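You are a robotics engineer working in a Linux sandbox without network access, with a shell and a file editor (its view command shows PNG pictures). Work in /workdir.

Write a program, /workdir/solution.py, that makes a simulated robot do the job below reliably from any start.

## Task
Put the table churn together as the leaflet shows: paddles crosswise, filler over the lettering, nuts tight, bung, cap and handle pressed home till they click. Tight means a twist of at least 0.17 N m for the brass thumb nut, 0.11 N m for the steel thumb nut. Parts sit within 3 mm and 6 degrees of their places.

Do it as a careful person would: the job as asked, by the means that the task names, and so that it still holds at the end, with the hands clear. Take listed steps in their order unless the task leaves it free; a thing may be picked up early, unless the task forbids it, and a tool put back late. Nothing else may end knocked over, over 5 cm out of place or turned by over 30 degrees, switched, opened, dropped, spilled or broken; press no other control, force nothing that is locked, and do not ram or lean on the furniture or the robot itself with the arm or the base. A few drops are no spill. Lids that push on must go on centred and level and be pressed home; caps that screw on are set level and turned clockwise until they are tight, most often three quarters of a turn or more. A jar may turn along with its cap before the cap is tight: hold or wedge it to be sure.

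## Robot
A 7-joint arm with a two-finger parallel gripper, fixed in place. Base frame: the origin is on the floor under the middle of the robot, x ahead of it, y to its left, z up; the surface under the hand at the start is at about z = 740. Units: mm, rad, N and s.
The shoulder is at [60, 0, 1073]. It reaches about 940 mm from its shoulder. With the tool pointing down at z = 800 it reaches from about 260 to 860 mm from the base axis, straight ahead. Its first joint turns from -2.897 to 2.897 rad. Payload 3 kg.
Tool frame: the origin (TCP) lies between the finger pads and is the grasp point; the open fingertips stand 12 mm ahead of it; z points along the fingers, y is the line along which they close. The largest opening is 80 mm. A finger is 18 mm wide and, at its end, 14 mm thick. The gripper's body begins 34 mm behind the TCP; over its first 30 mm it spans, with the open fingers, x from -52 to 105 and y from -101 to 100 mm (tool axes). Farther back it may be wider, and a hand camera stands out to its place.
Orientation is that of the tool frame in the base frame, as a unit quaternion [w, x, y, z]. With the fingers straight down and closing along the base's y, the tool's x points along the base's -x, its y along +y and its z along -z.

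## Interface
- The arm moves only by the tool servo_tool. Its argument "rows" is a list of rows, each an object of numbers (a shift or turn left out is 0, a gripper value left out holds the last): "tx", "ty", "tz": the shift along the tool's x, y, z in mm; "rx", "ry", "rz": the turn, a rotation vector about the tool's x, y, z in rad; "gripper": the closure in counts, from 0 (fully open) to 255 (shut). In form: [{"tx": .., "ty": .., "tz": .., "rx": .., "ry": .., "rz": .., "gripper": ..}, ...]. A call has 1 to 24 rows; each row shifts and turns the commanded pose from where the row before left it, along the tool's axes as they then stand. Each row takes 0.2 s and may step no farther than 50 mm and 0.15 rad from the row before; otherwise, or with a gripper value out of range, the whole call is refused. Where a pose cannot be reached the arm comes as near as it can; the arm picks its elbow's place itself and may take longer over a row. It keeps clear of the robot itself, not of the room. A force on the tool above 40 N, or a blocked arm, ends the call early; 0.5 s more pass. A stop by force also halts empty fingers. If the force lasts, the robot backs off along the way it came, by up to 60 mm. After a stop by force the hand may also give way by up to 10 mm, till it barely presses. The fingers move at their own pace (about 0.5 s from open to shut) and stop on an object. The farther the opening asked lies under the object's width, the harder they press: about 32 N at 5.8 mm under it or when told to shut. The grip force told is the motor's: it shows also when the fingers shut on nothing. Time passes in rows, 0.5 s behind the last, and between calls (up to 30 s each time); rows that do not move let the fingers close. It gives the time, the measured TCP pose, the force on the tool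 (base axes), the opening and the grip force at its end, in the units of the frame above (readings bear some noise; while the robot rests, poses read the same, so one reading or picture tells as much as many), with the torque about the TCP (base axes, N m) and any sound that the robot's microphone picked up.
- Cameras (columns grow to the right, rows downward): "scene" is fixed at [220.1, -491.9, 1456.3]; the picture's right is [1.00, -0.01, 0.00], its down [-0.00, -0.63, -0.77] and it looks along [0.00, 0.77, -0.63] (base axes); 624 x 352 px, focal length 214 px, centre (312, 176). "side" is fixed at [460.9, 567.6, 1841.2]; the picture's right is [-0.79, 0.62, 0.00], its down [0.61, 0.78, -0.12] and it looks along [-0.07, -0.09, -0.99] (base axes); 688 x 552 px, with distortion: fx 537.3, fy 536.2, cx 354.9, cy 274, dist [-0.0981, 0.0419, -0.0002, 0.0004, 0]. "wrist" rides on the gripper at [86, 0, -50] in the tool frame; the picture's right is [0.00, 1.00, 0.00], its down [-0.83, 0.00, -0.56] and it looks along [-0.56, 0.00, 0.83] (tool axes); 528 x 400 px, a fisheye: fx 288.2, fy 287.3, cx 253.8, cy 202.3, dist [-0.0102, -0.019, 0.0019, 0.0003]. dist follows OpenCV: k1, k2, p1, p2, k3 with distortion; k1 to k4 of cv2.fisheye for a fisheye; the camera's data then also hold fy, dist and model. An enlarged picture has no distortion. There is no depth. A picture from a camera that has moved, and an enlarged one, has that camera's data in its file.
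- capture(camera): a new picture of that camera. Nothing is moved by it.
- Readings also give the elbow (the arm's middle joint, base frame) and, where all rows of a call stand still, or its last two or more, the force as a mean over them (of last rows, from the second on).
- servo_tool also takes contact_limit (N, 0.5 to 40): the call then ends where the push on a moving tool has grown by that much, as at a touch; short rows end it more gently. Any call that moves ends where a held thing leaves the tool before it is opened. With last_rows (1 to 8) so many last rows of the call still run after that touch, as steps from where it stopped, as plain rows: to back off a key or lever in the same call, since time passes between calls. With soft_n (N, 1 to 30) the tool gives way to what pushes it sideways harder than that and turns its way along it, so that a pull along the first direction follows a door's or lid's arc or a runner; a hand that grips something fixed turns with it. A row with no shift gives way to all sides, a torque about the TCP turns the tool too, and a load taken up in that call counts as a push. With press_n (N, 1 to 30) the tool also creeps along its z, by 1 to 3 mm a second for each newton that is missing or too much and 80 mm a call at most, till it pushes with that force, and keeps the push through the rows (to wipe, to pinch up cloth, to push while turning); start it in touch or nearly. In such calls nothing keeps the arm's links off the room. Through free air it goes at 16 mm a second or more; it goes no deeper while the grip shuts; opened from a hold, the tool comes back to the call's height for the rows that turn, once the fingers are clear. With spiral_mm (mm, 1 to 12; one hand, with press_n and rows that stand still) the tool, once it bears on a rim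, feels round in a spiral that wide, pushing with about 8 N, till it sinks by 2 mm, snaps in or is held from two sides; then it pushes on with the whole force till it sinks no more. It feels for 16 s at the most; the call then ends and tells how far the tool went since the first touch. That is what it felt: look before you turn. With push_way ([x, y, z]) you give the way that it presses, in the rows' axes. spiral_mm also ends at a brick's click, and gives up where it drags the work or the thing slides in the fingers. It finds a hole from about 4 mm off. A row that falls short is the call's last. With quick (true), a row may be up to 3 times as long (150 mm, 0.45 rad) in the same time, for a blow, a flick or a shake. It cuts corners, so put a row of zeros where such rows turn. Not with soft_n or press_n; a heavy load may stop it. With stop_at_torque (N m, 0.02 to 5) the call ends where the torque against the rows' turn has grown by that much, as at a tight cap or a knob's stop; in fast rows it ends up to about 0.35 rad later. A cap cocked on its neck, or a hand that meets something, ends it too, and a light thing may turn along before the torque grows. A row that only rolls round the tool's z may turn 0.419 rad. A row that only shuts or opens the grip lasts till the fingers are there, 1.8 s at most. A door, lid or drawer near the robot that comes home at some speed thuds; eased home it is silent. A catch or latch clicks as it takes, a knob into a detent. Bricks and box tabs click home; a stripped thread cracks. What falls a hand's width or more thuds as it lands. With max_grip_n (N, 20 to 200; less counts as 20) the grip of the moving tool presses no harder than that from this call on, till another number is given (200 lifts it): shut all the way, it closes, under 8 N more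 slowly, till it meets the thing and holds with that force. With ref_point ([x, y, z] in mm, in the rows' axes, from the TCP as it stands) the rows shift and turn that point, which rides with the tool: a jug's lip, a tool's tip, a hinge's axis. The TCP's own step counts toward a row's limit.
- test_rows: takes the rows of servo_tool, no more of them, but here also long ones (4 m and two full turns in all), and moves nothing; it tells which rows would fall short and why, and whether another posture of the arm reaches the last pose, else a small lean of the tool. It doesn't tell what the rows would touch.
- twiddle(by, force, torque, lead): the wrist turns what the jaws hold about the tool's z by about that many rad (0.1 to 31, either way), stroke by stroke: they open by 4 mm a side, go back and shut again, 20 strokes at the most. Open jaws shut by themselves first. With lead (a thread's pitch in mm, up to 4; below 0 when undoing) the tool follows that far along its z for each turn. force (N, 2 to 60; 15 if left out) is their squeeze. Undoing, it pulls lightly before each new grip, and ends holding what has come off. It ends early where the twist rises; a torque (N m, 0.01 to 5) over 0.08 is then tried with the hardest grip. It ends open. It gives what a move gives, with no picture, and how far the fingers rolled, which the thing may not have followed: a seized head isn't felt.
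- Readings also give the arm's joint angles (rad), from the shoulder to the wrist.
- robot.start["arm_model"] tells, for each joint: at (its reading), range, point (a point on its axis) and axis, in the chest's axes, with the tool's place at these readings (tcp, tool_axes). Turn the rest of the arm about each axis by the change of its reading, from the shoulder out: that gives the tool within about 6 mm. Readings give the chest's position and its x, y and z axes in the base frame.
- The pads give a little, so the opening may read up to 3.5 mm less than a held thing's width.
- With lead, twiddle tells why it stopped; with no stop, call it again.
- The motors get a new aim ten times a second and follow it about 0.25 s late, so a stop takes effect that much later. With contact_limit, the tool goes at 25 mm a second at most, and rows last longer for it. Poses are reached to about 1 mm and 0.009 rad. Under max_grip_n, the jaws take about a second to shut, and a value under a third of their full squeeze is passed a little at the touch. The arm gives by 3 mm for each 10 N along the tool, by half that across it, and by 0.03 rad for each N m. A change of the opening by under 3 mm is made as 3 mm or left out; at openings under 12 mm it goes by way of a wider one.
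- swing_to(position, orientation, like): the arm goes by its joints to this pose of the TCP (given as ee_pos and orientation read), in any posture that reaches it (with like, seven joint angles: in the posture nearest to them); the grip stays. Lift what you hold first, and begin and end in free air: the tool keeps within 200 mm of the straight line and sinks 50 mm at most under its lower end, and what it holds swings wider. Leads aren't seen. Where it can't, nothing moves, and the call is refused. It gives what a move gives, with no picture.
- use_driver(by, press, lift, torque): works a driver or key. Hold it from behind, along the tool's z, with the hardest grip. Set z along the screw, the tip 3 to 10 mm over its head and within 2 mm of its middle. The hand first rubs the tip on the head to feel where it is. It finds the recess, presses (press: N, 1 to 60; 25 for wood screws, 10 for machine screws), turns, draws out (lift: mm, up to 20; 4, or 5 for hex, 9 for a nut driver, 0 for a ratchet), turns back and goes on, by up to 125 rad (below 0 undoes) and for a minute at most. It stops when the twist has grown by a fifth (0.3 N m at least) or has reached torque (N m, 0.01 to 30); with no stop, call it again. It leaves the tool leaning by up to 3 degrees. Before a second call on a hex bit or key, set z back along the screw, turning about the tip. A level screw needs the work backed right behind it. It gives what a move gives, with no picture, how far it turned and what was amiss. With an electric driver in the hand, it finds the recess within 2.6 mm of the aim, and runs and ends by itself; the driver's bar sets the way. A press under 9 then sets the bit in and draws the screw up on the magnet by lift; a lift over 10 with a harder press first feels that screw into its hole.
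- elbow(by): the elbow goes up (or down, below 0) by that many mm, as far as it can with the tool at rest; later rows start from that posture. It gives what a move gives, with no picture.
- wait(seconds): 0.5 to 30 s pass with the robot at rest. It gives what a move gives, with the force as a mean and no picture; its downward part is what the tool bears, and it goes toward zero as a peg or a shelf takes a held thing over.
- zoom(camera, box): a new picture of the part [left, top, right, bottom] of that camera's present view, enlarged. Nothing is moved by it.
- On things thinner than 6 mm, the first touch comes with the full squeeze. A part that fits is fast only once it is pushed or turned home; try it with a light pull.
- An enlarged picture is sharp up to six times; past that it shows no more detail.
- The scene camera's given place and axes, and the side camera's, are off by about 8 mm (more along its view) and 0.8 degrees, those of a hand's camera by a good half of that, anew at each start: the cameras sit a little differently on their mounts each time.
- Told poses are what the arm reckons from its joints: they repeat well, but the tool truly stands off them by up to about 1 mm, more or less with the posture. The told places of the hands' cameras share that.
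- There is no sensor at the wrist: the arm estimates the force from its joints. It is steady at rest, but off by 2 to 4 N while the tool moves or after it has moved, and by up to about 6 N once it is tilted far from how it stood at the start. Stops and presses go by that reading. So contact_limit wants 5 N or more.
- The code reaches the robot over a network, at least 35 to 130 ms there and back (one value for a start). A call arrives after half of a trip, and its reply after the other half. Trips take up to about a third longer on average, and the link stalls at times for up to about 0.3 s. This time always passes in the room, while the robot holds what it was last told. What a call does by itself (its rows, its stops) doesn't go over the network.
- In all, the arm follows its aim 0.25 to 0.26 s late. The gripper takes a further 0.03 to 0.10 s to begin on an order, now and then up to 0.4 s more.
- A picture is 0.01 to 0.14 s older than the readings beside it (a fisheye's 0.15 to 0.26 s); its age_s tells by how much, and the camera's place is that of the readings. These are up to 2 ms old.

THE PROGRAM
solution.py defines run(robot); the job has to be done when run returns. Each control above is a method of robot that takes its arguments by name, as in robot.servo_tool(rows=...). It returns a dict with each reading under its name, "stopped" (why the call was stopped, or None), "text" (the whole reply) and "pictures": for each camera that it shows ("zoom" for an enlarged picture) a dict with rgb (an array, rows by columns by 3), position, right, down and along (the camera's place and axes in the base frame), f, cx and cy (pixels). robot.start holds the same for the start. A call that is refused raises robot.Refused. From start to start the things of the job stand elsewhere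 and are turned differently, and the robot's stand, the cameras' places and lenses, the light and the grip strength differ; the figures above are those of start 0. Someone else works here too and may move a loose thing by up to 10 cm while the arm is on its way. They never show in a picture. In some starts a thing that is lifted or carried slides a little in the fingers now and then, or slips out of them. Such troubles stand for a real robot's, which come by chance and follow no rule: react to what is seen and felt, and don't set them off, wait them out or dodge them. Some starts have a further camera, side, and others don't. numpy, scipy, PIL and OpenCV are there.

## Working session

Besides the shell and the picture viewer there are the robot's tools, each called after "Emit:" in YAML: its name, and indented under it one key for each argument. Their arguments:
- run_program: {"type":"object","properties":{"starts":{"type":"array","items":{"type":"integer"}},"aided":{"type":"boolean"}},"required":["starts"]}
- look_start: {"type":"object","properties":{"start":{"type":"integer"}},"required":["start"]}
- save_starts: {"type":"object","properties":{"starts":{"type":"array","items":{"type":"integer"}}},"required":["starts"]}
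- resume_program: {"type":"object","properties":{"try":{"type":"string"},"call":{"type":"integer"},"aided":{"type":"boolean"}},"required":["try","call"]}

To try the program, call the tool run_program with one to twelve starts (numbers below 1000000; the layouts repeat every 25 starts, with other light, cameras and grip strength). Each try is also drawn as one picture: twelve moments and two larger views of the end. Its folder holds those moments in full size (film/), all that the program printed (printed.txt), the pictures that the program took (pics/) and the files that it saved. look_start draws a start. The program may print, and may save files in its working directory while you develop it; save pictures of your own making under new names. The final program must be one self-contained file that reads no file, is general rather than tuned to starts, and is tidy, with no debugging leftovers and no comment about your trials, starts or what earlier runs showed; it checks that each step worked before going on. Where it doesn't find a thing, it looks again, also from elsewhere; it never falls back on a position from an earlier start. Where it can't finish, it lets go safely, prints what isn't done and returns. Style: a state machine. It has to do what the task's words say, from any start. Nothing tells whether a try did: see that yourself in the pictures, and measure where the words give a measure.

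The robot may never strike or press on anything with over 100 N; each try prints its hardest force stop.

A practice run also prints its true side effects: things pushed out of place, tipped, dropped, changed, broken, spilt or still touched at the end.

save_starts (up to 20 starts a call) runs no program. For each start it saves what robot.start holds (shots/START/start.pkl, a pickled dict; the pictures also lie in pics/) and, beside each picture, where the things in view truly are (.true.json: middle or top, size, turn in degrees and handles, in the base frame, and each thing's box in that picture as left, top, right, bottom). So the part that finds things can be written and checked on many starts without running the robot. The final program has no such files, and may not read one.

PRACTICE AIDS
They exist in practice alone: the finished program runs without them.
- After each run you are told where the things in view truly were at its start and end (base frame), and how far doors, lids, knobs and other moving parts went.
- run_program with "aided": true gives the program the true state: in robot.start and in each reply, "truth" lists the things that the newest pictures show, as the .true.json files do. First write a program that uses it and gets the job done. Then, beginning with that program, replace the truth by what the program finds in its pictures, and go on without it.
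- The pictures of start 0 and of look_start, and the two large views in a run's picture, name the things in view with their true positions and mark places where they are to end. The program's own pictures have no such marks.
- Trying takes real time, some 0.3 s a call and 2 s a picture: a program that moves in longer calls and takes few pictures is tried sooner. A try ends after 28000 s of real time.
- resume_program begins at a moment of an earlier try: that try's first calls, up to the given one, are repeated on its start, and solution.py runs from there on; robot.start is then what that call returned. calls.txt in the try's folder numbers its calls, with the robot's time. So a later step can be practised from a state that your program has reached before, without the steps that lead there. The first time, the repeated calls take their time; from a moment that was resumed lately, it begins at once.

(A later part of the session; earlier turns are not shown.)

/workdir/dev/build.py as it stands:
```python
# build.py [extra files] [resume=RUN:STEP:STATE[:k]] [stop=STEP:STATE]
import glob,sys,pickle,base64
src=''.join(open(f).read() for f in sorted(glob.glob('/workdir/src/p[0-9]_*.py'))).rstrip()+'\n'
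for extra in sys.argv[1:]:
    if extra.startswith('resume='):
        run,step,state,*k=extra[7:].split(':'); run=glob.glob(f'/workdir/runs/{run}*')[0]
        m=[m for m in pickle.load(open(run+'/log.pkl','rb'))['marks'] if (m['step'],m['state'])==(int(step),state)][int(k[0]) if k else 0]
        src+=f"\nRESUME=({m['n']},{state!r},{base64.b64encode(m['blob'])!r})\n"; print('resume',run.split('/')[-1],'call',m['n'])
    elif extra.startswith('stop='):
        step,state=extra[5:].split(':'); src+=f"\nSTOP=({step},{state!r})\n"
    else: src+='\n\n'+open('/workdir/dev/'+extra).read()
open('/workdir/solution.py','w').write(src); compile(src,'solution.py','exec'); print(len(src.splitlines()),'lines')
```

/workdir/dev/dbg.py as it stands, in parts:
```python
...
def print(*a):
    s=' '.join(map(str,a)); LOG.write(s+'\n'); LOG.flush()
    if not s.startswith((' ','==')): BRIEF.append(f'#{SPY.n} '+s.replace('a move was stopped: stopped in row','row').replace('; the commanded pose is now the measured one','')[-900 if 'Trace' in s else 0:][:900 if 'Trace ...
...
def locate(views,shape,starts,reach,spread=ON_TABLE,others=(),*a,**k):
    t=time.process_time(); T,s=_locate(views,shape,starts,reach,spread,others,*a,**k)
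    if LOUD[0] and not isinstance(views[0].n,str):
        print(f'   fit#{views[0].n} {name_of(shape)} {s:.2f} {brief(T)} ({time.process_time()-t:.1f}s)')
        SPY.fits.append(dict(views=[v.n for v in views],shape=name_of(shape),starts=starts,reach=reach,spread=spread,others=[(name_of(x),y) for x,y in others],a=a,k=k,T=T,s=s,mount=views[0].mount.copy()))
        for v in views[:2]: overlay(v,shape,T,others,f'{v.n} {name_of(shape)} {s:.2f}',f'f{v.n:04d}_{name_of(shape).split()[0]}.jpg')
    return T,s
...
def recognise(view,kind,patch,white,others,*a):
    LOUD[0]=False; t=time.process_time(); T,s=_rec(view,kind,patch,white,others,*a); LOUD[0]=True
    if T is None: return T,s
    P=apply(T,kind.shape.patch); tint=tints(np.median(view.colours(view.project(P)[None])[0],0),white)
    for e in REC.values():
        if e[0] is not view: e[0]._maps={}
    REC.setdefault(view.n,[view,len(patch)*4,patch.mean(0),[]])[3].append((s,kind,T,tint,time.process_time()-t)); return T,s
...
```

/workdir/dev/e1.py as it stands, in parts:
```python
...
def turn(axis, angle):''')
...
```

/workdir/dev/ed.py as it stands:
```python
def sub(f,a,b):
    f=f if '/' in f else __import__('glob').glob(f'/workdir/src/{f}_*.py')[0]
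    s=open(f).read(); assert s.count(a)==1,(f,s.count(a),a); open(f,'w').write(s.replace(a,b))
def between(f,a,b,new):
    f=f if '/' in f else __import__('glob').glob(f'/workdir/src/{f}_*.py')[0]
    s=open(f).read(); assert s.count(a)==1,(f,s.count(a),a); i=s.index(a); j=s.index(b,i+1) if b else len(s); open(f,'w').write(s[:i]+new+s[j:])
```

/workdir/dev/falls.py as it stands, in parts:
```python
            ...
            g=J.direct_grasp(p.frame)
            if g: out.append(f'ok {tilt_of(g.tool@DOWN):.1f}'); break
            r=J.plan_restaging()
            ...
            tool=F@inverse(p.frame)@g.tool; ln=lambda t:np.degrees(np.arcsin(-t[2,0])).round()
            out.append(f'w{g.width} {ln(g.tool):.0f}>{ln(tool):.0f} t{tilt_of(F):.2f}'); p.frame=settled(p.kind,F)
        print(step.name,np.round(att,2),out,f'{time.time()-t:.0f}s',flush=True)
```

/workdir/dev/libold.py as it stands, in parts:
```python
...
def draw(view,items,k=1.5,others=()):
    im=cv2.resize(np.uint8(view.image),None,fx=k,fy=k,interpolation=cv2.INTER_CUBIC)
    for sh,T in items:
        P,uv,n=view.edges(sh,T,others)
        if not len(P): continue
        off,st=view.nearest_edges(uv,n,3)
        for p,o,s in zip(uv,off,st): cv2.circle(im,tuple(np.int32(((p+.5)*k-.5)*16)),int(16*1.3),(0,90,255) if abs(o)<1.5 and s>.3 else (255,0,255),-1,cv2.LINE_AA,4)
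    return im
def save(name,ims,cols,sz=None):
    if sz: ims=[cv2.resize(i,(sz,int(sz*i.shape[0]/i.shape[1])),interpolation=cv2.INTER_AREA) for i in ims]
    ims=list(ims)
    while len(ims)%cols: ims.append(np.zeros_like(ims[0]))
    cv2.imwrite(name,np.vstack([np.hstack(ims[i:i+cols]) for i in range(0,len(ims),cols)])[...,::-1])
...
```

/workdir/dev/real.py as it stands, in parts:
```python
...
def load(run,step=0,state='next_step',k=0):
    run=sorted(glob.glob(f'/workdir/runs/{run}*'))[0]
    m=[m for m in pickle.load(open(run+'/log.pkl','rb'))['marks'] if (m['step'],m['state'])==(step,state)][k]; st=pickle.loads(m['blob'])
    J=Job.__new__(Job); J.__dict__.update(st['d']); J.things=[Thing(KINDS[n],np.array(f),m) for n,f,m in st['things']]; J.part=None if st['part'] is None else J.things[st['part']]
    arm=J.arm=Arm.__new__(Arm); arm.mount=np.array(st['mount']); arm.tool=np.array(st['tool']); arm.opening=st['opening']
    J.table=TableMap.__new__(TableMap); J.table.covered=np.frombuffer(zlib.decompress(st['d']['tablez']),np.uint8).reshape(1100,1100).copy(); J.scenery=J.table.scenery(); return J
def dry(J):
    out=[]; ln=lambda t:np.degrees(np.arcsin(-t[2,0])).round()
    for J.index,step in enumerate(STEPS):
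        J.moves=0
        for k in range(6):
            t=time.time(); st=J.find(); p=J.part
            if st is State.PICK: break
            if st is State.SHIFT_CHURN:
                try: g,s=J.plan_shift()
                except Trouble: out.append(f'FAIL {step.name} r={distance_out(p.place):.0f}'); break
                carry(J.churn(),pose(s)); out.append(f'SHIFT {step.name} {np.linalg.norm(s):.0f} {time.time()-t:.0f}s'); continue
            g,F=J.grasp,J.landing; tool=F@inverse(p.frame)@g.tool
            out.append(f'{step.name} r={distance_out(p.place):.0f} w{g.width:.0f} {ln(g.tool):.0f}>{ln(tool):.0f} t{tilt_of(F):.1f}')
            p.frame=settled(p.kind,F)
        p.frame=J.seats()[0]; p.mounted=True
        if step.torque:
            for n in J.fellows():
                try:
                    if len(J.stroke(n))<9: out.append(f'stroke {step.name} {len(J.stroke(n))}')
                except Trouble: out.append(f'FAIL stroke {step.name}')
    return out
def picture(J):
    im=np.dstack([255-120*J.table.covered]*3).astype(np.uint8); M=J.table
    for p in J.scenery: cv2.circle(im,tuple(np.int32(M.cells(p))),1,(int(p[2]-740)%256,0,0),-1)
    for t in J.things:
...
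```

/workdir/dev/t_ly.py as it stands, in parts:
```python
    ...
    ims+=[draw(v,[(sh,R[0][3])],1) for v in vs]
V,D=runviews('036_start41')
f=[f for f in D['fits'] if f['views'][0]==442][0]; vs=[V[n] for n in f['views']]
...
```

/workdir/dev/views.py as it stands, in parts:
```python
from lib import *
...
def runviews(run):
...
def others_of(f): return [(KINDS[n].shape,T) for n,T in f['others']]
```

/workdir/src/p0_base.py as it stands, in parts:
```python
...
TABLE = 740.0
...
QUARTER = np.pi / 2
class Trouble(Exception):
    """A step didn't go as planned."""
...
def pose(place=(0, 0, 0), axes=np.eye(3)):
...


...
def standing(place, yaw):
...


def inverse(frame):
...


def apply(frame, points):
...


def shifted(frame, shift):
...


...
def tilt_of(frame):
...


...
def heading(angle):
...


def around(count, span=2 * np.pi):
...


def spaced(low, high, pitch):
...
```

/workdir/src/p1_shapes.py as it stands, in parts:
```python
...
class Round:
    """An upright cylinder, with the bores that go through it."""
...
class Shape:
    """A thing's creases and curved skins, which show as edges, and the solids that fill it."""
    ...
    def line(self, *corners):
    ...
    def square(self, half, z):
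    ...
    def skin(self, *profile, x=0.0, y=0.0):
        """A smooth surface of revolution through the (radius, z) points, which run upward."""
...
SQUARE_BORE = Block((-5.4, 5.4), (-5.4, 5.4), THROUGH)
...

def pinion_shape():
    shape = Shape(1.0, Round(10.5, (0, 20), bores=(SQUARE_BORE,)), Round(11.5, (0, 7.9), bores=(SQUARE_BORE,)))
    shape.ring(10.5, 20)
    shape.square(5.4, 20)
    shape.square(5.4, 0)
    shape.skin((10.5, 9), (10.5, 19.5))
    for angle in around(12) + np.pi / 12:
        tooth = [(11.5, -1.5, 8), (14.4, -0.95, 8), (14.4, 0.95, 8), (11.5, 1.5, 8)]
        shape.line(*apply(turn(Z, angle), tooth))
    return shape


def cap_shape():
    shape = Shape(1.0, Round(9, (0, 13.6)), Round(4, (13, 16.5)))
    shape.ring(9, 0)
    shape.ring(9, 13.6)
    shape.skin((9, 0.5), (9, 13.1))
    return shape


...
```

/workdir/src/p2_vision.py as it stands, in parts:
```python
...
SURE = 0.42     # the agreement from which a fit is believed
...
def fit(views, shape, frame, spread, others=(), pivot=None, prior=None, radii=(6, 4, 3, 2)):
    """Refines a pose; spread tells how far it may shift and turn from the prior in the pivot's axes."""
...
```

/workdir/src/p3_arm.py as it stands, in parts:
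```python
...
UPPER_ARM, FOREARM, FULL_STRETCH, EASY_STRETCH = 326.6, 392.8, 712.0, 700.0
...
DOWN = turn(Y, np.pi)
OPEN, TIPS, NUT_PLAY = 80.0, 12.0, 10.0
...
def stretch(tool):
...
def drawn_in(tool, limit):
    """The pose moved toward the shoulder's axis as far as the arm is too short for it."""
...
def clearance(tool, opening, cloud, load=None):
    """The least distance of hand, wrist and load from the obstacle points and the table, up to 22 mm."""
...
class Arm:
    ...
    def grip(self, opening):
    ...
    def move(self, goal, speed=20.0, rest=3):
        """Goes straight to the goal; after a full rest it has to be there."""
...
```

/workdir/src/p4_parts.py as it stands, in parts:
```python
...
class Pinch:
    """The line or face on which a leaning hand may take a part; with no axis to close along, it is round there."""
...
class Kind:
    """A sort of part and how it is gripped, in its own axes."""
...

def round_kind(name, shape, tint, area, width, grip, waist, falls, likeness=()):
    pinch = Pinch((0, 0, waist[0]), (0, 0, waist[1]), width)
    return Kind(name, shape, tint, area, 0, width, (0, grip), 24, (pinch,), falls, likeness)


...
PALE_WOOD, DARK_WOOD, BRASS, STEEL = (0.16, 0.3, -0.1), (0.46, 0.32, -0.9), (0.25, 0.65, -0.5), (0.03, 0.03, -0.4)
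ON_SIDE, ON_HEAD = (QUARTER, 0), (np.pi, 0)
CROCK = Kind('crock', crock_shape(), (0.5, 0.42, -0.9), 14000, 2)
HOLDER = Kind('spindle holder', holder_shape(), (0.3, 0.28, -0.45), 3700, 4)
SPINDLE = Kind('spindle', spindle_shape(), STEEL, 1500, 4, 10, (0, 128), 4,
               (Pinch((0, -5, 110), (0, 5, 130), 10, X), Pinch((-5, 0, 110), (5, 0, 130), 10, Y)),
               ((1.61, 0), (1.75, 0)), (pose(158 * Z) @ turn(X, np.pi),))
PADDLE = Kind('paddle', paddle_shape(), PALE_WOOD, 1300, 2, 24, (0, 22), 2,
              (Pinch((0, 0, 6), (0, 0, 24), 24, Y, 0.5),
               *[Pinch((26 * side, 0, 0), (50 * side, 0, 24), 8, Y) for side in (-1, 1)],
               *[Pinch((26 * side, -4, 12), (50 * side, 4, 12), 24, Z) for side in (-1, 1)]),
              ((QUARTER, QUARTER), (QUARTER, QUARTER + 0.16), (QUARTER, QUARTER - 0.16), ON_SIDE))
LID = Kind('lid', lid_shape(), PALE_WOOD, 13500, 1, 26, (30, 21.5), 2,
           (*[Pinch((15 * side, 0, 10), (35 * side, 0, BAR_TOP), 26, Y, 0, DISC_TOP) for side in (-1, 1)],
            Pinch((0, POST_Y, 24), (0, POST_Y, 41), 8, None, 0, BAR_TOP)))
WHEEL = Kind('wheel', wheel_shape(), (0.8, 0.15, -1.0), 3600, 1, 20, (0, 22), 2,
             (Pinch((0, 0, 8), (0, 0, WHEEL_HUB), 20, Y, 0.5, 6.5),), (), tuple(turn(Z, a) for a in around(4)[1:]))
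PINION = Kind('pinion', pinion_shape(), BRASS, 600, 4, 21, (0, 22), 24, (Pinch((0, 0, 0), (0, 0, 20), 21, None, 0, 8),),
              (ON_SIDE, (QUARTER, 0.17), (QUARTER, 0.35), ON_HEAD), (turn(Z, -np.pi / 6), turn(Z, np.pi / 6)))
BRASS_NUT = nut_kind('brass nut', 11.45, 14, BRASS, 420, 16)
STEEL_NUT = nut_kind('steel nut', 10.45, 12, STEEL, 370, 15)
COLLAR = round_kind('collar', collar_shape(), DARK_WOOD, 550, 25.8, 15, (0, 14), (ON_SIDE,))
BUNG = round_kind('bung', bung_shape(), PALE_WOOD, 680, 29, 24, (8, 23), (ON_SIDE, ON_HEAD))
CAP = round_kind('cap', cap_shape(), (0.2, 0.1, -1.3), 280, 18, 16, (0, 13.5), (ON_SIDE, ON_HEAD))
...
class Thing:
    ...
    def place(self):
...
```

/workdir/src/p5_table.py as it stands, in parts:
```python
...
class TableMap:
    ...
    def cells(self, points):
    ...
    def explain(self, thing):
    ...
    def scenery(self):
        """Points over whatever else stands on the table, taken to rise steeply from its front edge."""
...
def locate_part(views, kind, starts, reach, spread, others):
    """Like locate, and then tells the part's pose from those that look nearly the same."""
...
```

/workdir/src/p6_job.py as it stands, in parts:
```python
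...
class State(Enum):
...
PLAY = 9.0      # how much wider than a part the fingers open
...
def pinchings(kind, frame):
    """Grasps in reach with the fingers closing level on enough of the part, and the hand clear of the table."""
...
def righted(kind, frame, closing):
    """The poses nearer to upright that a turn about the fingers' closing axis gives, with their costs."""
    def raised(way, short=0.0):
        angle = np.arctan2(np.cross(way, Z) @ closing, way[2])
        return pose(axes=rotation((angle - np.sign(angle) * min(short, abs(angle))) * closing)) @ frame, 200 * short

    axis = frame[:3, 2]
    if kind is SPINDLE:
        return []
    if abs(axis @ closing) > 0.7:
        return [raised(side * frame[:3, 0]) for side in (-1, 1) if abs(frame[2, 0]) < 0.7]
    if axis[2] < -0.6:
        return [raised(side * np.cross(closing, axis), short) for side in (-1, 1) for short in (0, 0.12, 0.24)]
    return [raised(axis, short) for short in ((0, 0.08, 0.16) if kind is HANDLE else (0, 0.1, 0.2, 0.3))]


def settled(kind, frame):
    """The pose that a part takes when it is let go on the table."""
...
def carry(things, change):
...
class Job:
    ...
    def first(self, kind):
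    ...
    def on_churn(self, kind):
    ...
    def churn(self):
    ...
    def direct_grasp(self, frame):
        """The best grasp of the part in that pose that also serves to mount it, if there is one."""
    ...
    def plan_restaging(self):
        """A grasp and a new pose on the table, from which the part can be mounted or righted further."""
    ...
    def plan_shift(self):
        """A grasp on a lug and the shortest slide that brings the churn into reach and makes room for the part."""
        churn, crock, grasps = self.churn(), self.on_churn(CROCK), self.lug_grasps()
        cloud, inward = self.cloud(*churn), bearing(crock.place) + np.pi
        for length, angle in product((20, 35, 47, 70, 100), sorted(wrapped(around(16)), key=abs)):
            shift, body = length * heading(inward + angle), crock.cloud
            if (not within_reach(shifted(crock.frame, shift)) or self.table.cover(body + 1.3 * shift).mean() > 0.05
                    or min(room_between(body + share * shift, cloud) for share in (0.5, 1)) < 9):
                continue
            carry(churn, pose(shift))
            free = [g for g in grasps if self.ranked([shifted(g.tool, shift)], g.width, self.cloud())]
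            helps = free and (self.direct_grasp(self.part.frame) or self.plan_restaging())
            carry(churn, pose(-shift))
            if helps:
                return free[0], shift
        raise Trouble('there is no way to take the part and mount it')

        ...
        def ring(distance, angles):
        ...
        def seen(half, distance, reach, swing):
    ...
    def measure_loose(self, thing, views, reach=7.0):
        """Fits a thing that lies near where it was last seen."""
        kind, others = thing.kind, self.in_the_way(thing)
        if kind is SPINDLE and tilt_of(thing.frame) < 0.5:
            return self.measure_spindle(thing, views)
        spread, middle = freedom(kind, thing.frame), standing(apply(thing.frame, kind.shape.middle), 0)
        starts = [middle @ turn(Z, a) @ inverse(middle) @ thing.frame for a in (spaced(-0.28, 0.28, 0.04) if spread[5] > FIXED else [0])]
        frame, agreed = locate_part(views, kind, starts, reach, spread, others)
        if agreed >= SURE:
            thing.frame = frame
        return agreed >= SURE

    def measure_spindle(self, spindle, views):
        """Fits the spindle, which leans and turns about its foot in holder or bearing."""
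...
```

View /workdir/pics/m.png

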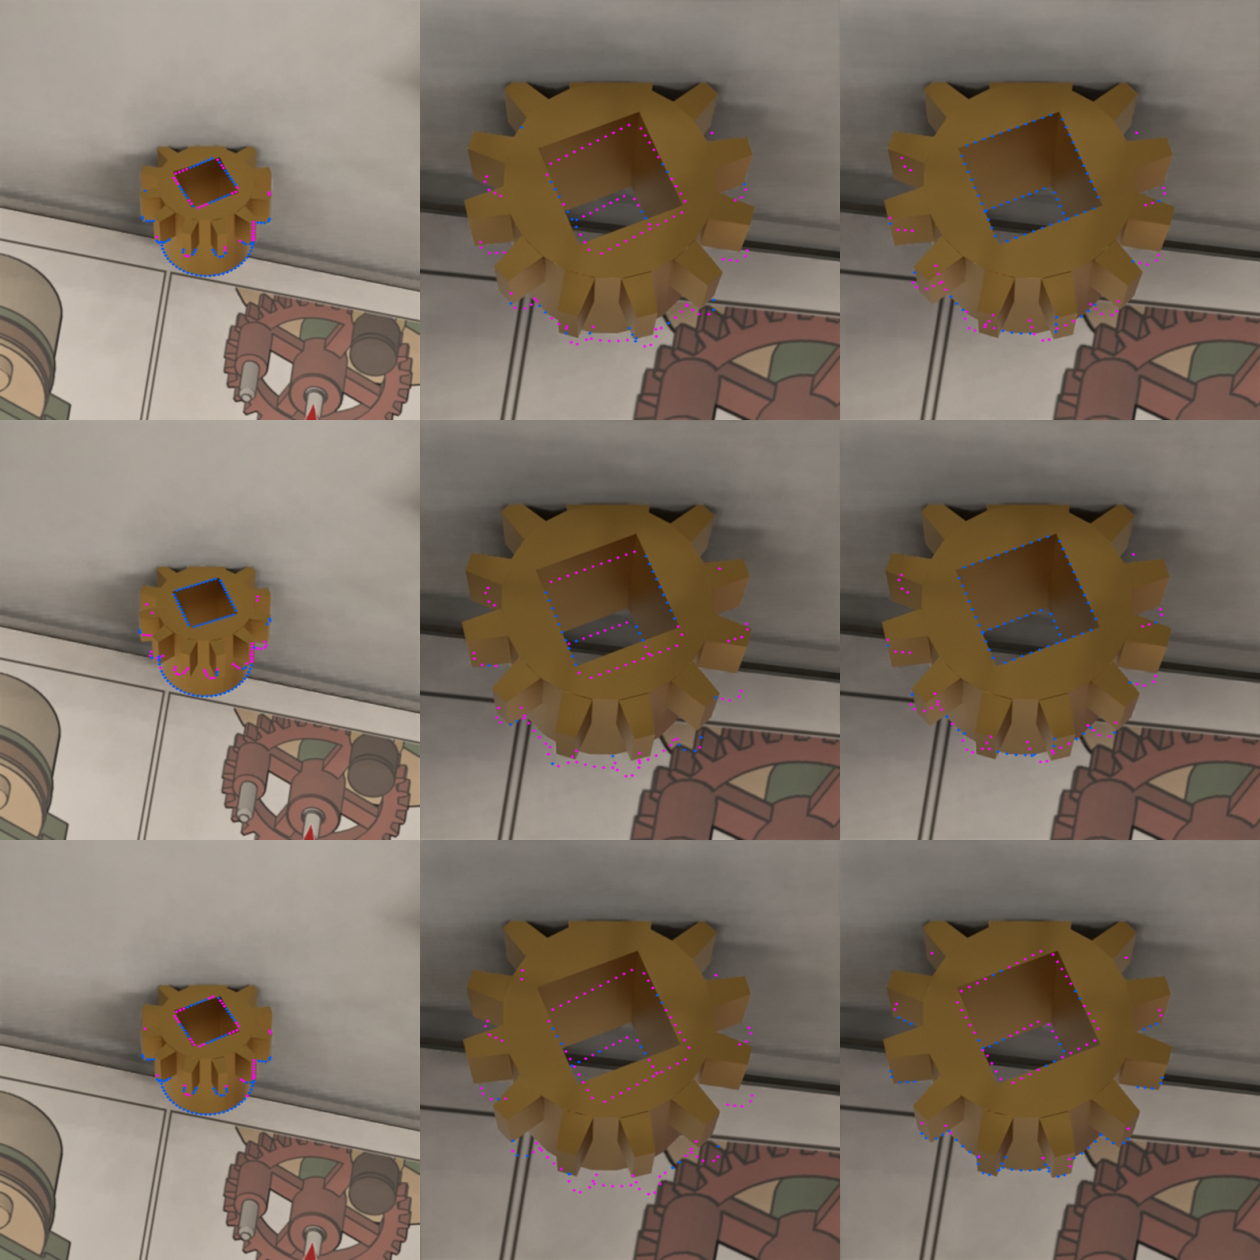

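```bash
cd /workdir/dev; cat > t_pin3.py <<'E'
from views import *
def pinion3(L=8,tip=14.4,tw=.95,rw=1.5,root=11.5,sq=5.4,hub=10.5,H=20,r=1.2,zs=(0,1),flank=True):
    shape = Shape(1.0, Round(hub, (0, H), bores=(SQUARE_BORE,)), Round(root, (0, L-.1), bores=(SQUARE_BORE,)))
    shape.ring(hub, H); shape.square(sq, H); shape.square(sq, 0); shape.skin((hub, L+1), (hub, H-.5))
    for angle in around(12) + np.pi / 12:
        for z in zs:
            shape.line(*apply(turn(Z, angle), [(root, -rw, z*L), (tip, -tw, z*L), (tip, tw, z*L), (root, rw, z*L)]))
        if flank:
            for y in (-tw,tw): shape.line(*apply(turn(Z, angle), [(tip, y, 0), (tip, y, L)]))
        shape.solids+=(Round(r,(0,L),*(12.9*heading(angle))[:2]),)
    return shape
C=[]
for r,ns in (('036_start42',(751,898,1181)),('036_start47',(638,678))):
    V,D=runviews(r)
    for n in ns:
        f=[f for f in D['fits'] if f['views'][0]==n][0]; v=V[f['views'][1]]; sh=pinion3()
        T,s=max((locate([v],sh,[f['T']@turn(Z,a)],5,f['spread']) for a in spaced(0,QUARTER,.087)),key=lambda r:r[1]); C.append([v,T,(3,3,3,.1,.1,.1),[]])
for r in ('035_start45','035_start31','036_start47'):
    V,D=runviews(r); F=[f for f in D['fits'] if f['shape']=='pinion' and f['reach']in(7,5) and tilt_of(f['T'])<.3]
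    for f in F[:2]: C.append([V[f['views'][0]],f['T'],(1,1,1,.02,.02,.1),others_of(f)])
def score(P,keep=False):
    sh=pinion3(**P); S=[]
    for c in C:
        T,s=fit([c[0]],sh,c[1],c[2],c[3],radii=(5,3,2)); S.append(s)
        if keep: c[1]=T
    return np.array(S)
if __name__=='__main__':
    P=dict(L=8,tip=14.4,tw=.95,rw=1.5,root=11.5,sq=5.4,hub=10.5,H=20); print(score(P,True).round(2))
    for it in range(2):
        for k in P:
            ds=(-1,-.5,-.25,0,.25,.5,1) if k in('L','H') and not it else (-.2,-.1,0,.1,.2)
            R=[score({**P,k:P[k]+d}).mean() for d in ds]; P[k]=round(P[k]+ds[int(np.argmax(R))],2); print(k,np.round(R,3),P[k],flush=True); score(P,True)
    print(P,score(P).round(2)); print([(round(np.degrees(tilt_of(c[1])),1),c[1][2,3].round(1)) for c in C])
    save('../pics/m.png',[draw(c[0],[(pinion3(**P),c[1])],1) for c in (C[0],C[3],C[5],C[6])],4,400)
E
python3 t_pin3.py | sed 's/np.float64//g'
```

```text
[0.49 0.48 0.49 0.59 0.58 0.57 0.56 0.62 0.62 0.67 0.68]
L [0.501 0.524 0.551 0.576 0.566 0.539 0.521] 8
tip [0.53  0.554 0.576 0.586 0.583] 14.5
tw [0.501 0.55  0.586 0.578 0.532] 0.95
rw [0.59  0.595 0.587 0.569 0.552] 1.4
root [0.594 0.594 0.595 0.594 0.593] 11.5
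sq [0.597 0.594 0.595 0.596 0.598] 5.6
hub [0.581 0.594 0.598 0.585 0.561] 10.5
H [0.514 0.552 0.585 0.598 0.57  0.533 0.512] 20
L [0.582 0.595 0.598 0.593 0.582] 8
tip [0.564 0.588 0.598 0.591 0.571] 14.5
tw [0.498 0.553 0.598 0.597 0.553] 0.95
rw [0.576 0.592 0.598 0.589 0.571] 1.4
root [0.597 0.597 0.598 0.597 0.596] 11.5
sq [0.595 0.596 0.598 0.598 0.591] 5.6
hub [0.581 0.594 0.598 0.585 0.561] 10.5
H [0.591 0.598 0.598 0.591 0.578] 19.9
{'L': 8, 'tip': 14.5, 'tw': 0.95, 'rw': 1.4, 'root': 11.5, 'sq': 5.6, 'hub': 10.5, 'H': 19.9} [0.5  0.5  0.5  0.6  0.6  0.6  0.6  0.62 0.66 0.7  0.71]
[((89.8), (750.1)), ((89.7), (750.2)), ((89.7), (750.0)), ((90.1), (748.8)), ((90.1), (748.9)), ((0.1), (740.1)), ((0.1), (740.0)), ((0.2), (740.0)), ((0.1), (919.0)), ((0.2), (738.6)), ((0.3), (771.2))]
```

View /workdir/pics/m.png

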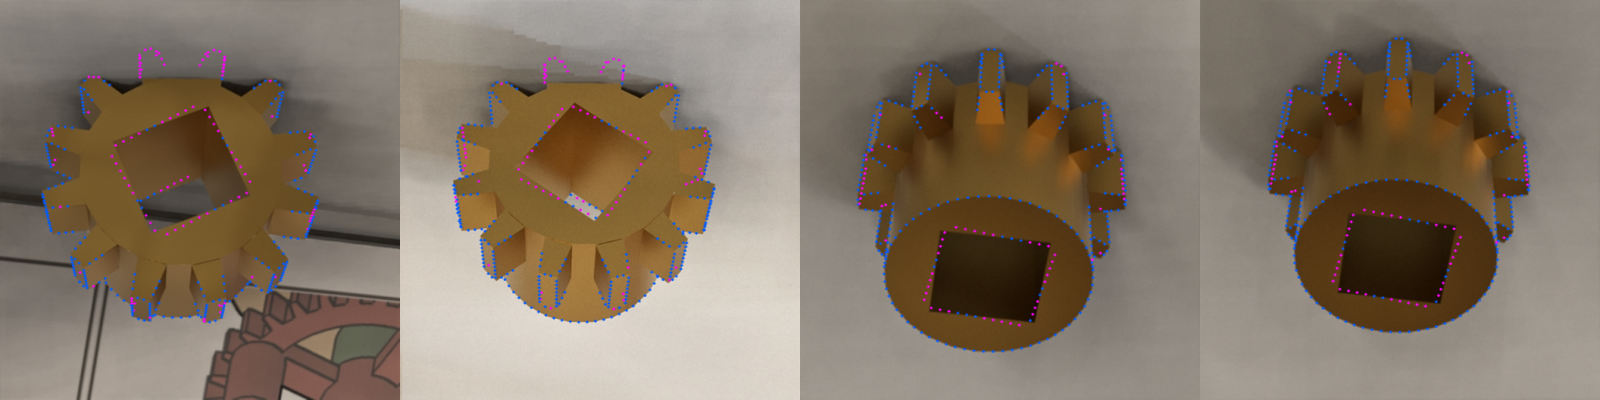

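```bash
cd /workdir/dev; sed -i 's/zs=(0,1),flank=True):/zs=(0,1),flank=True,ph=15):/; s/around(12) + np.pi \/ 12/around(12) + np.radians(ph)/' t_pin3.py; cat > t_pin4.py <<'E'
exec(open('t_pin3.py').read().split("if __name__")[0])
P=dict(L=8,tip=14.5,tw=.95,rw=1.4,root=11.5,sq=5.4,hub=10.5,H=20); score(P,True); T0=[c[1] for c in C]
best=(0,)
for ph in (0,3,6,7.5,9,12,15,18,21,22.5,24,27):
    sh=pinion3(**P,ph=ph); R=[max((fit([c[0]],sh,T@turn(Z,np.radians(15-ph+k)),c[2],c[3],radii=(5,3,2)) for k in (-30,0,30)),key=lambda r:r[1]) for c,T in zip(C,T0)]
    m=np.mean([r[1] for r in R]); print(ph,round(m,3),np.round([r[1] for r in R],2),flush=True)
    if m>best[0]: best=(m,ph,R)
P['ph']=best[1]
for c,r in zip(C,best[2]): c[1]=r[0]
for k,ds in (('sq',(-.2,-.1,0,.1,.2)),('H',(-.2,-.1,0,.1,.2))):
    print(k,[round(score({**P,k:P[k]+d}).mean(),3) for d in ds])
for o in (dict(zs=(1,),flank=False),dict(zs=(1,)),dict(flank=False),{}):
    sh=pinion3(**P,**o); print(o,score({**P,**o}).round(2),np.round([max(fit([c[0]],sh,c[1]@L,c[2],c[3])[1] for L in PINION.likeness) for c in C],2))
save('../pics/m.png',[draw(c[0],[(pinion3(**P),c[1])],1) for c in (C[0],C[3],C[5],C[6])],4,400)
E
python3 t_pin4.py | sed 's/np.float64//g'
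```

```text
0 0.59 [0.49 0.49 0.49 0.59 0.59 0.59 0.59 0.61 0.64 0.69 0.71]
3 0.606 [0.51 0.5  0.5  0.6  0.61 0.61 0.6  0.63 0.67 0.71 0.72]
6 0.636 [0.54 0.53 0.53 0.63 0.63 0.64 0.63 0.66 0.72 0.74 0.74]
7.5 0.649 [0.55 0.55 0.55 0.64 0.64 0.65 0.64 0.68 0.74 0.75 0.75]
9 0.648 [0.55 0.55 0.55 0.64 0.64 0.65 0.64 0.67 0.73 0.75 0.75]
12 0.616 [0.52 0.51 0.51 0.61 0.61 0.62 0.61 0.64 0.69 0.72 0.73]
15 0.595 [0.5  0.49 0.49 0.59 0.59 0.6  0.59 0.62 0.65 0.7  0.71]
18 0.586 [0.49 0.48 0.48 0.58 0.59 0.59 0.58 0.61 0.64 0.69 0.71]
21 0.581 [0.49 0.48 0.48 0.58 0.58 0.59 0.58 0.61 0.63 0.68 0.7 ]
22.5 0.577 [0.48 0.48 0.48 0.58 0.58 0.58 0.58 0.6  0.62 0.67 0.69]
24 0.576 [0.48 0.47 0.47 0.58 0.58 0.58 0.58 0.6  0.62 0.68 0.69]
27 0.583 [0.49 0.48 0.48 0.58 0.59 0.59 0.58 0.61 0.63 0.68 0.7 ]
sq [(0.592), (0.619), (0.649), (0.655), (0.632)]
H [(0.642), (0.649), (0.649), (0.642), (0.628)]
{'zs': (1,), 'flank': False} [0.61 0.6  0.62 0.69 0.68 0.73 0.73 0.77 0.81 0.81 0.81] [0.34 0.34 0.35 0.46 0.47 0.58 0.59 0.62 0.55 0.66 0.66]
{'zs': (1,)} [0.56 0.56 0.56 0.66 0.67 0.67 0.67 0.69 0.76 0.78 0.77] [0.45 0.45 0.45 0.56 0.57 0.59 0.59 0.6  0.6  0.68 0.68]
{'flank': False} [0.57 0.56 0.56 0.64 0.64 0.68 0.68 0.73 0.77 0.76 0.78] [0.44 0.43 0.43 0.54 0.54 0.56 0.56 0.6  0.57 0.64 0.66]
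{} [0.55 0.55 0.55 0.64 0.64 0.65 0.64 0.67 0.74 0.75 0.75] [0.47 0.47 0.47 0.57 0.58 0.57 0.57 0.6  0.6  0.66 0.68]
```

View /workdir/pics/m.png

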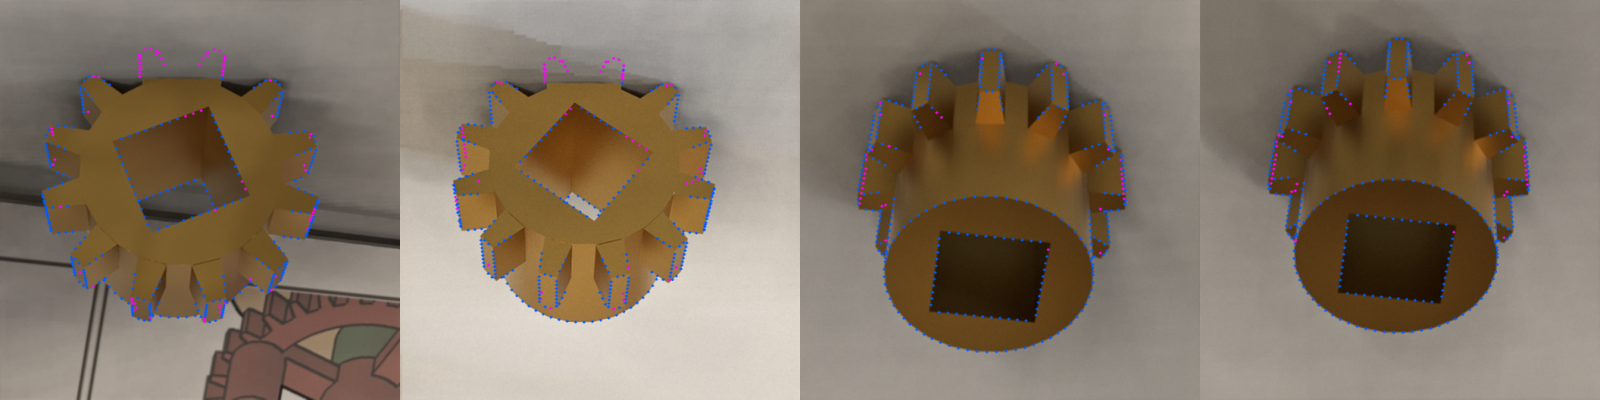

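```bash
cd /workdir/dev; python3 - <<'E'
from ed import *
between('p1','def pinion_shape():','def cap_shape','''def pinion_shape():
    shape = Shape(1.0, Round(10.5, (0, 20), bores=(SQUARE_BORE,)), Round(11.5, (0, 7.9), bores=(SQUARE_BORE,)))
    shape.ring(10.5, 20)
    shape.square(5.45, 20)
    shape.square(5.45, 0)
    shape.skin((10.5, 9), (10.5, 19.5))
    for angle in around(12) + 0.143:
        shape.line(*apply(turn(Z, angle), [(11.5, -1.4, 8), (14.5, -0.95, 8), (14.5, 0.95, 8), (11.5, 1.4, 8)]))
        shape.solids += (Round(1.2, (0, 8), *12.9 * heading(angle)[:2]),)
    return shape


''')
sub('p4','''def round_kind(name, shape, tint, area, width, grip, waist, falls, likeness=()):
    pinch = Pinch((0, 0, waist[0]), (0, 0, waist[1]), width)
    return Kind(name, shape, tint, area, 0, width, (0, grip), 24, (pinch,), falls, likeness)
''','''def end_pinch(shape):
    """Takes a lying part from end to end."""
    return Pinch((-4, -4, shape.middle[2]), (4, 4, shape.middle[2]), shape.high[2], Z)


def round_kind(name, shape, tint, area, width, grip, waist, falls, likeness=()):
    pinches = Pinch((0, 0, waist[0]), (0, 0, waist[1]), width), end_pinch(shape)
    return Kind(name, shape, tint, area, 0, width, (0, grip), 24, pinches, falls, likeness)
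''')
sub('p4','''PINION = Kind('pinion', pinion_shape(), BRASS, 600, 4, 21, (0, 22), 24, (Pinch((0, 0, 0), (0, 0, 20), 21, None, 0, 8),),
''','''PINION = Kind('pinion', pinion_shape(), BRASS, 600, 4, 21, (0, 22), 24,
              (Pinch((0, 0, 0), (0, 0, 20), 21, None, 0, 8), end_pinch(pinion_shape())),
''')
sub('p4',"(8, 23), (ON_SIDE, ON_HEAD))","(8, 23), (ON_SIDE, ON_HEAD, (0.98, 0)))")
sub('p6',"for side in (-1, 1) if abs(frame[2, 0]) < 0.7]","for side in (-1, 1) if kind is PADDLE and abs(frame[2, 0]) < 0.7]")
sub('p6','''        """Fits a thing that lies near where it was last seen."""''','''        """Fits a thing that lies near where it was last seen; of several views, the last is the nearest."""''')
sub('p6','''        frame, agreed = locate_part(views, kind, starts, reach, spread, others)
        if agreed >= SURE:
            thing.frame = frame
''','''        frame, agreed = locate_part(views, kind, starts, reach, spread, others)
        if agreed < SURE and len(views) > 1:
            frame, agreed = locate_part(views[-1:], kind, [frame], 4, spread, others)
        if agreed >= SURE:
            thing.frame = frame
''')
E
cat > t_drop.py <<'E'
from real import *
from views import runviews, others_of
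# re-recognise the dropped parts from the logged pictures and plan their recovery
for run,n,kind,step in (('036_start41',438,BUNG,7),('036_start44',437,BUNG,7),('036_start46',494,BUNG,7),('036_start46',537,BUNG,7),('036_start42',None,PINION,8),('036_start47',634,PINION,8)):
    V,D=runviews(run)
    marks=[m for m in D['marks'] if m['step']==step and m['n']>=(n or 720) and m['state'] in ('find','recover')]; m=marks[0]
    k=[x for x in D['marks'] if (x['step'],x['state'])==(step,m['state'])].index(m); J=load(run,step,m['state'],k)
    if n is None: n=max(i for i in D['views'] if i<=m['n'])
    v=V[n]; tr=[t for t in v.truth if kind.name in t['name']][0]
    J.things=[t for t in J.things if t.kind is not kind]; known=[(t.kind.shape,t.frame) for t in J.things]
    patch=np.array([[*tr['centre'][:2],TABLE]]*300)+(3,2,0); T,s=recognise(v,kind,patch,J.white,known,True)
    print(run,n,kind.name,round(s,2),f'tilt {np.degrees(tilt_of(T)):.0f}',apply(T,kind.shape.middle).round(),tr['centre'],tr.get('tilt'))
    J.part=p=Thing(kind,T); J.things.append(p); J.table.explain(p); J.scenery=J.table.scenery(); J.held=None; out=[]; t=time.time()
    for k in range(5):
        g=J.direct_grasp(p.frame)
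        if g: out.append(f'ok {tilt_of(g.tool@DOWN):.1f}'); break
        r=J.plan_restaging()
        if not r:
            try: g,sh=J.plan_shift()
            except Trouble: out.append('FAIL'); break
            carry(J.churn(),pose(sh)); out.append(f'shift {np.linalg.norm(sh):.0f}'); continue
        g,F=r; tool=F@inverse(p.frame)@g.tool; ln=lambda t:np.degrees(np.arcsin(-t[2,0])).round()
        out.append(f'w{g.width} {ln(g.tool):.0f}>{ln(tool):.0f} t{tilt_of(F):.2f}'); p.frame=settled(p.kind,F)
    print('   ',out,f'{time.time()-t:.0f}s',flush=True)
E
python3 t_drop.py
```

```text
036_start41 438 bung 0.65 tilt 56 [315. 604. 754.] [316.0, 605.0, 754.0] 55
    ['w29 -23>33 t0.00', 'ok 0.0'] 0s
036_start44 437 bung 0.68 tilt 56 [488. 342. 754.] [488.0, 341.0, 754.0] 55
    ['w29 -46>10 t0.00', 'ok 0.0'] 1s
036_start46 494 bung 0.67 tilt 58 [772. 448. 756.] [771.0, 446.0, 754.0] 55
    ['w29 18>-39 t0.00', 'ok 0.0'] 1s
036_start46 537 bung 0.67 tilt 58 [772. 448. 756.] [771.0, 446.0, 754.0] 55
    ['w29 18>-39 t0.00', 'ok 0.0'] 0s
036_start42 731 pinion 0.0 tilt 0 [712. 574. 750.] [709.0, 572.0, 751.0] 90
    ['FAIL'] 15s
036_start47 634 pinion 0.78 tilt 90 [337. 794. 750.] [339.0, 794.0, 751.0] 90
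    ['w21 23>23 t1.57', 'w21 -55>35 t0.00', 'ok 0.0'] 0s
```

```bash
cd /workdir/dev; cat > t_foot.py <<'E'
from real import *
from views import runviews, others_of
def plan(J,p):
    out=[]; t=time.time()
    for k in range(5):
        g=J.direct_grasp(p.frame)
        if g: out.append(f'ok {tilt_of(g.tool@DOWN):.1f}'); break
        r=J.plan_restaging()
        if not r: out.append('FAIL'); break
        g,F=r; tool=F@inverse(p.frame)@g.tool; ln=lambda t:np.degrees(np.arcsin(-t[2,0])).round()
        out.append(f'w{g.width} {ln(g.tool):.0f}>{ln(tool):.0f} t{tilt_of(F):.2f}'); p.frame=settled(p.kind,F)
    return out,f'{time.time()-t:.0f}s'
if __name__=='__main__':
  for k in range(3):
    J=load('036_start42',8,'shift_churn',k); J.held=None; p=J.part; print(p.frame[:3,3].round(),p.frame[:3,2].round(2),plan(J,p),flush=True)
  J=load('036_start42',8,'shift_churn',1); J.held=None; p=J.part; F0=p.frame.copy()
  im=picture(J); c=np.int32(J.table.cells(p.place)); x,y=c[0]-400,1099-c[1]; save('../pics/m.png',[cv2.resize(im[y-100:y+100,x-100:x+100],None,fx=4,fy=4,interpolation=cv2.INTER_NEAREST)],1)
  mid=standing(apply(F0,p.kind.shape.middle),0)
  for a in around(8):
    p.frame=mid@turn(Z,a)@inverse(mid)@F0; print(round(a,2),plan(J,p),flush=True)
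E
python3 t_foot.py
```

```text
[703. 565. 751.] [ 0.47  0.88 -0.  ] (['FAIL'], '0s')
[703. 565. 751.] [0.47 0.88 0.  ] (['FAIL'], '0s')
[703. 565. 751.] [0.47 0.88 0.  ] (['FAIL'], '0s')
0.0 (['FAIL'], '0s')
0.79 (['FAIL'], '0s')
1.57 (['FAIL'], '0s')
2.36 (['FAIL'], '0s')
3.14 (['FAIL'], '0s')
3.93 (['FAIL'], '0s')
4.71 (['FAIL'], '0s')
5.5 (['FAIL'], '0s')
```

View /workdir/pics/m.png

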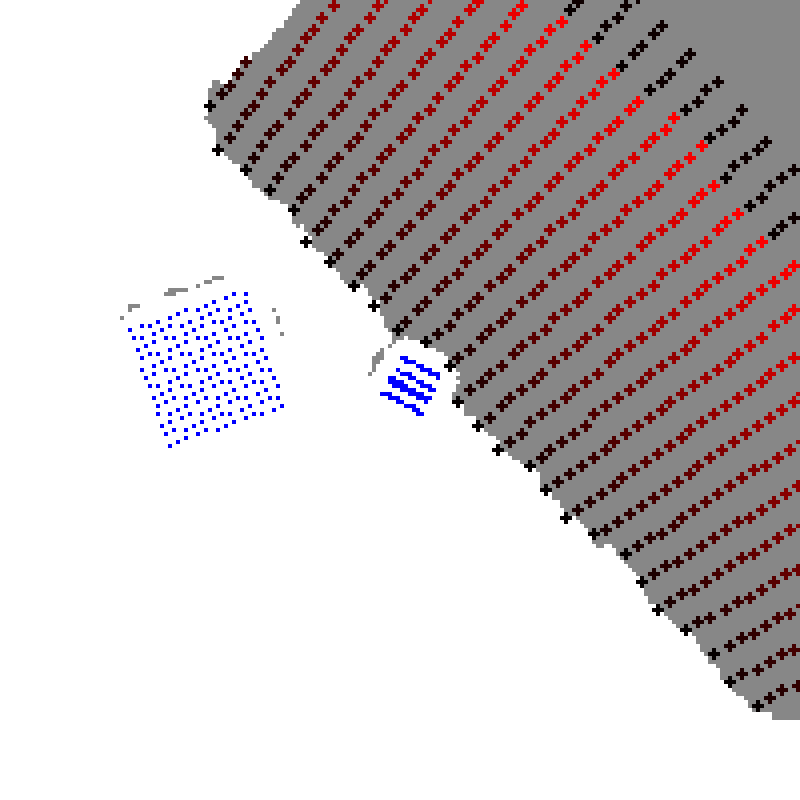

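```bash
cd /workdir/dev; python3 - <<'E'
from ed import *
sub('/workdir/dev/t_foot.py',"        if not r: out.append('FAIL'); break\n","""        if not r:
            try: g,sh=J.plan_shift()
            except Trouble: out.append('FAIL'); break
            carry(J.churn(),pose(sh)); out.append(f'shift {sh[:2].round()}'); continue
""")
E
cat > t_foot2.py <<'E'
from t_foot import *
for k in range(3):
    J=load('036_start42',8,'shift_churn',k); J.held=None; p=J.part; print(J.on_churn(CROCK).place.round(),plan(J,p),flush=True)
J=load('036_start42',8,'shift_churn',0); J.held=None; p=J.part
G=list(pinchings(p.kind,p.frame)); print(len(G))
own=apply(p.frame,p.kind.shape.cloud)
for g in G[::3]: print(g.width,np.degrees(np.arcsin(-g.tool[2,0])).round(),round(stretch(g.tool)),[round(clearance(g.tool,g.width+PLAY,c),1) for c in (J.scenery,own,np.vstack([t.cloud for t in J.churn()]),np.vstack([t.cloud for t in J.things if not t.mounted and t is not p]))])
E
python3 t_foot2.py | sed 's/np.float64//g'
```

```text
[540. 349. 740.] (['shift [-16. -99.]', 'w21 32>32 t1.57', 'w21 -55>35 t0.00', 'ok 0.0'], '7s')
[526. 253. 740.] (['FAIL'], '4s')
[526. 253. 740.] (['FAIL'], '4s')
10
21 32.0 710 [(2.5), (3.1), (-46.1), (3.1)]
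21 32.0 705 [(3.1), (3.1), (-48.1), (3.1)]
21 37.0 701 [(1.7), (3.1), (-55.5), (3.1)]
21 37.0 709 [(0.0), (3.1), (-52.2), (3.1)]
```

```bash
cd /workdir/dev; python3 - <<'E'
from ed import *
sub('p6','(20, 35, 47, 70, 100)','(20, 35, 47, 70, 100, 140)')
E
cat > drop.py <<'E'
# ---- practice only: lets each part fall once, to exercise the recovery
_pick=Job.pick; DROPPED=set(); LIMIT=9000; SETS=[(0,)]
def pick_(self):
    state=_pick(self); key=int(abs(self.first(HOLDER).place[0])/9)
    if not hasattr(self,'drops'): self.drops=SETS[key%len(SETS)]
    if state is State.MOUNT and self.index not in DROPPED and self.index in self.drops:
        DROPPED.add(self.index); arm=self.arm; rng=np.random.default_rng(int(abs(self.part.place[0])*70)+self.index)
        lean=rng.uniform(-.25,.25)*(.4 if self.part.kind in (LID,WHEEL,SPINDLE) else 1)
        arm.move(drawn_in(shifted(arm.tool,rng.uniform(10,160)*Z),EASY_STRETCH),rest=1)
        arm.move(drawn_in(arm.tool@turn(Y,lean),FULL_STRETCH),rest=1); arm.grip(OPEN)
        print(f'   dropped from {arm.tool[:3,3].round()} lean {lean:.2f}')
        raise Trouble('DROP')
    return state
Job.pick=pick_
E
python3 build.py dbg.py drop.py stop=1:find
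```

```text
2281 lines
```

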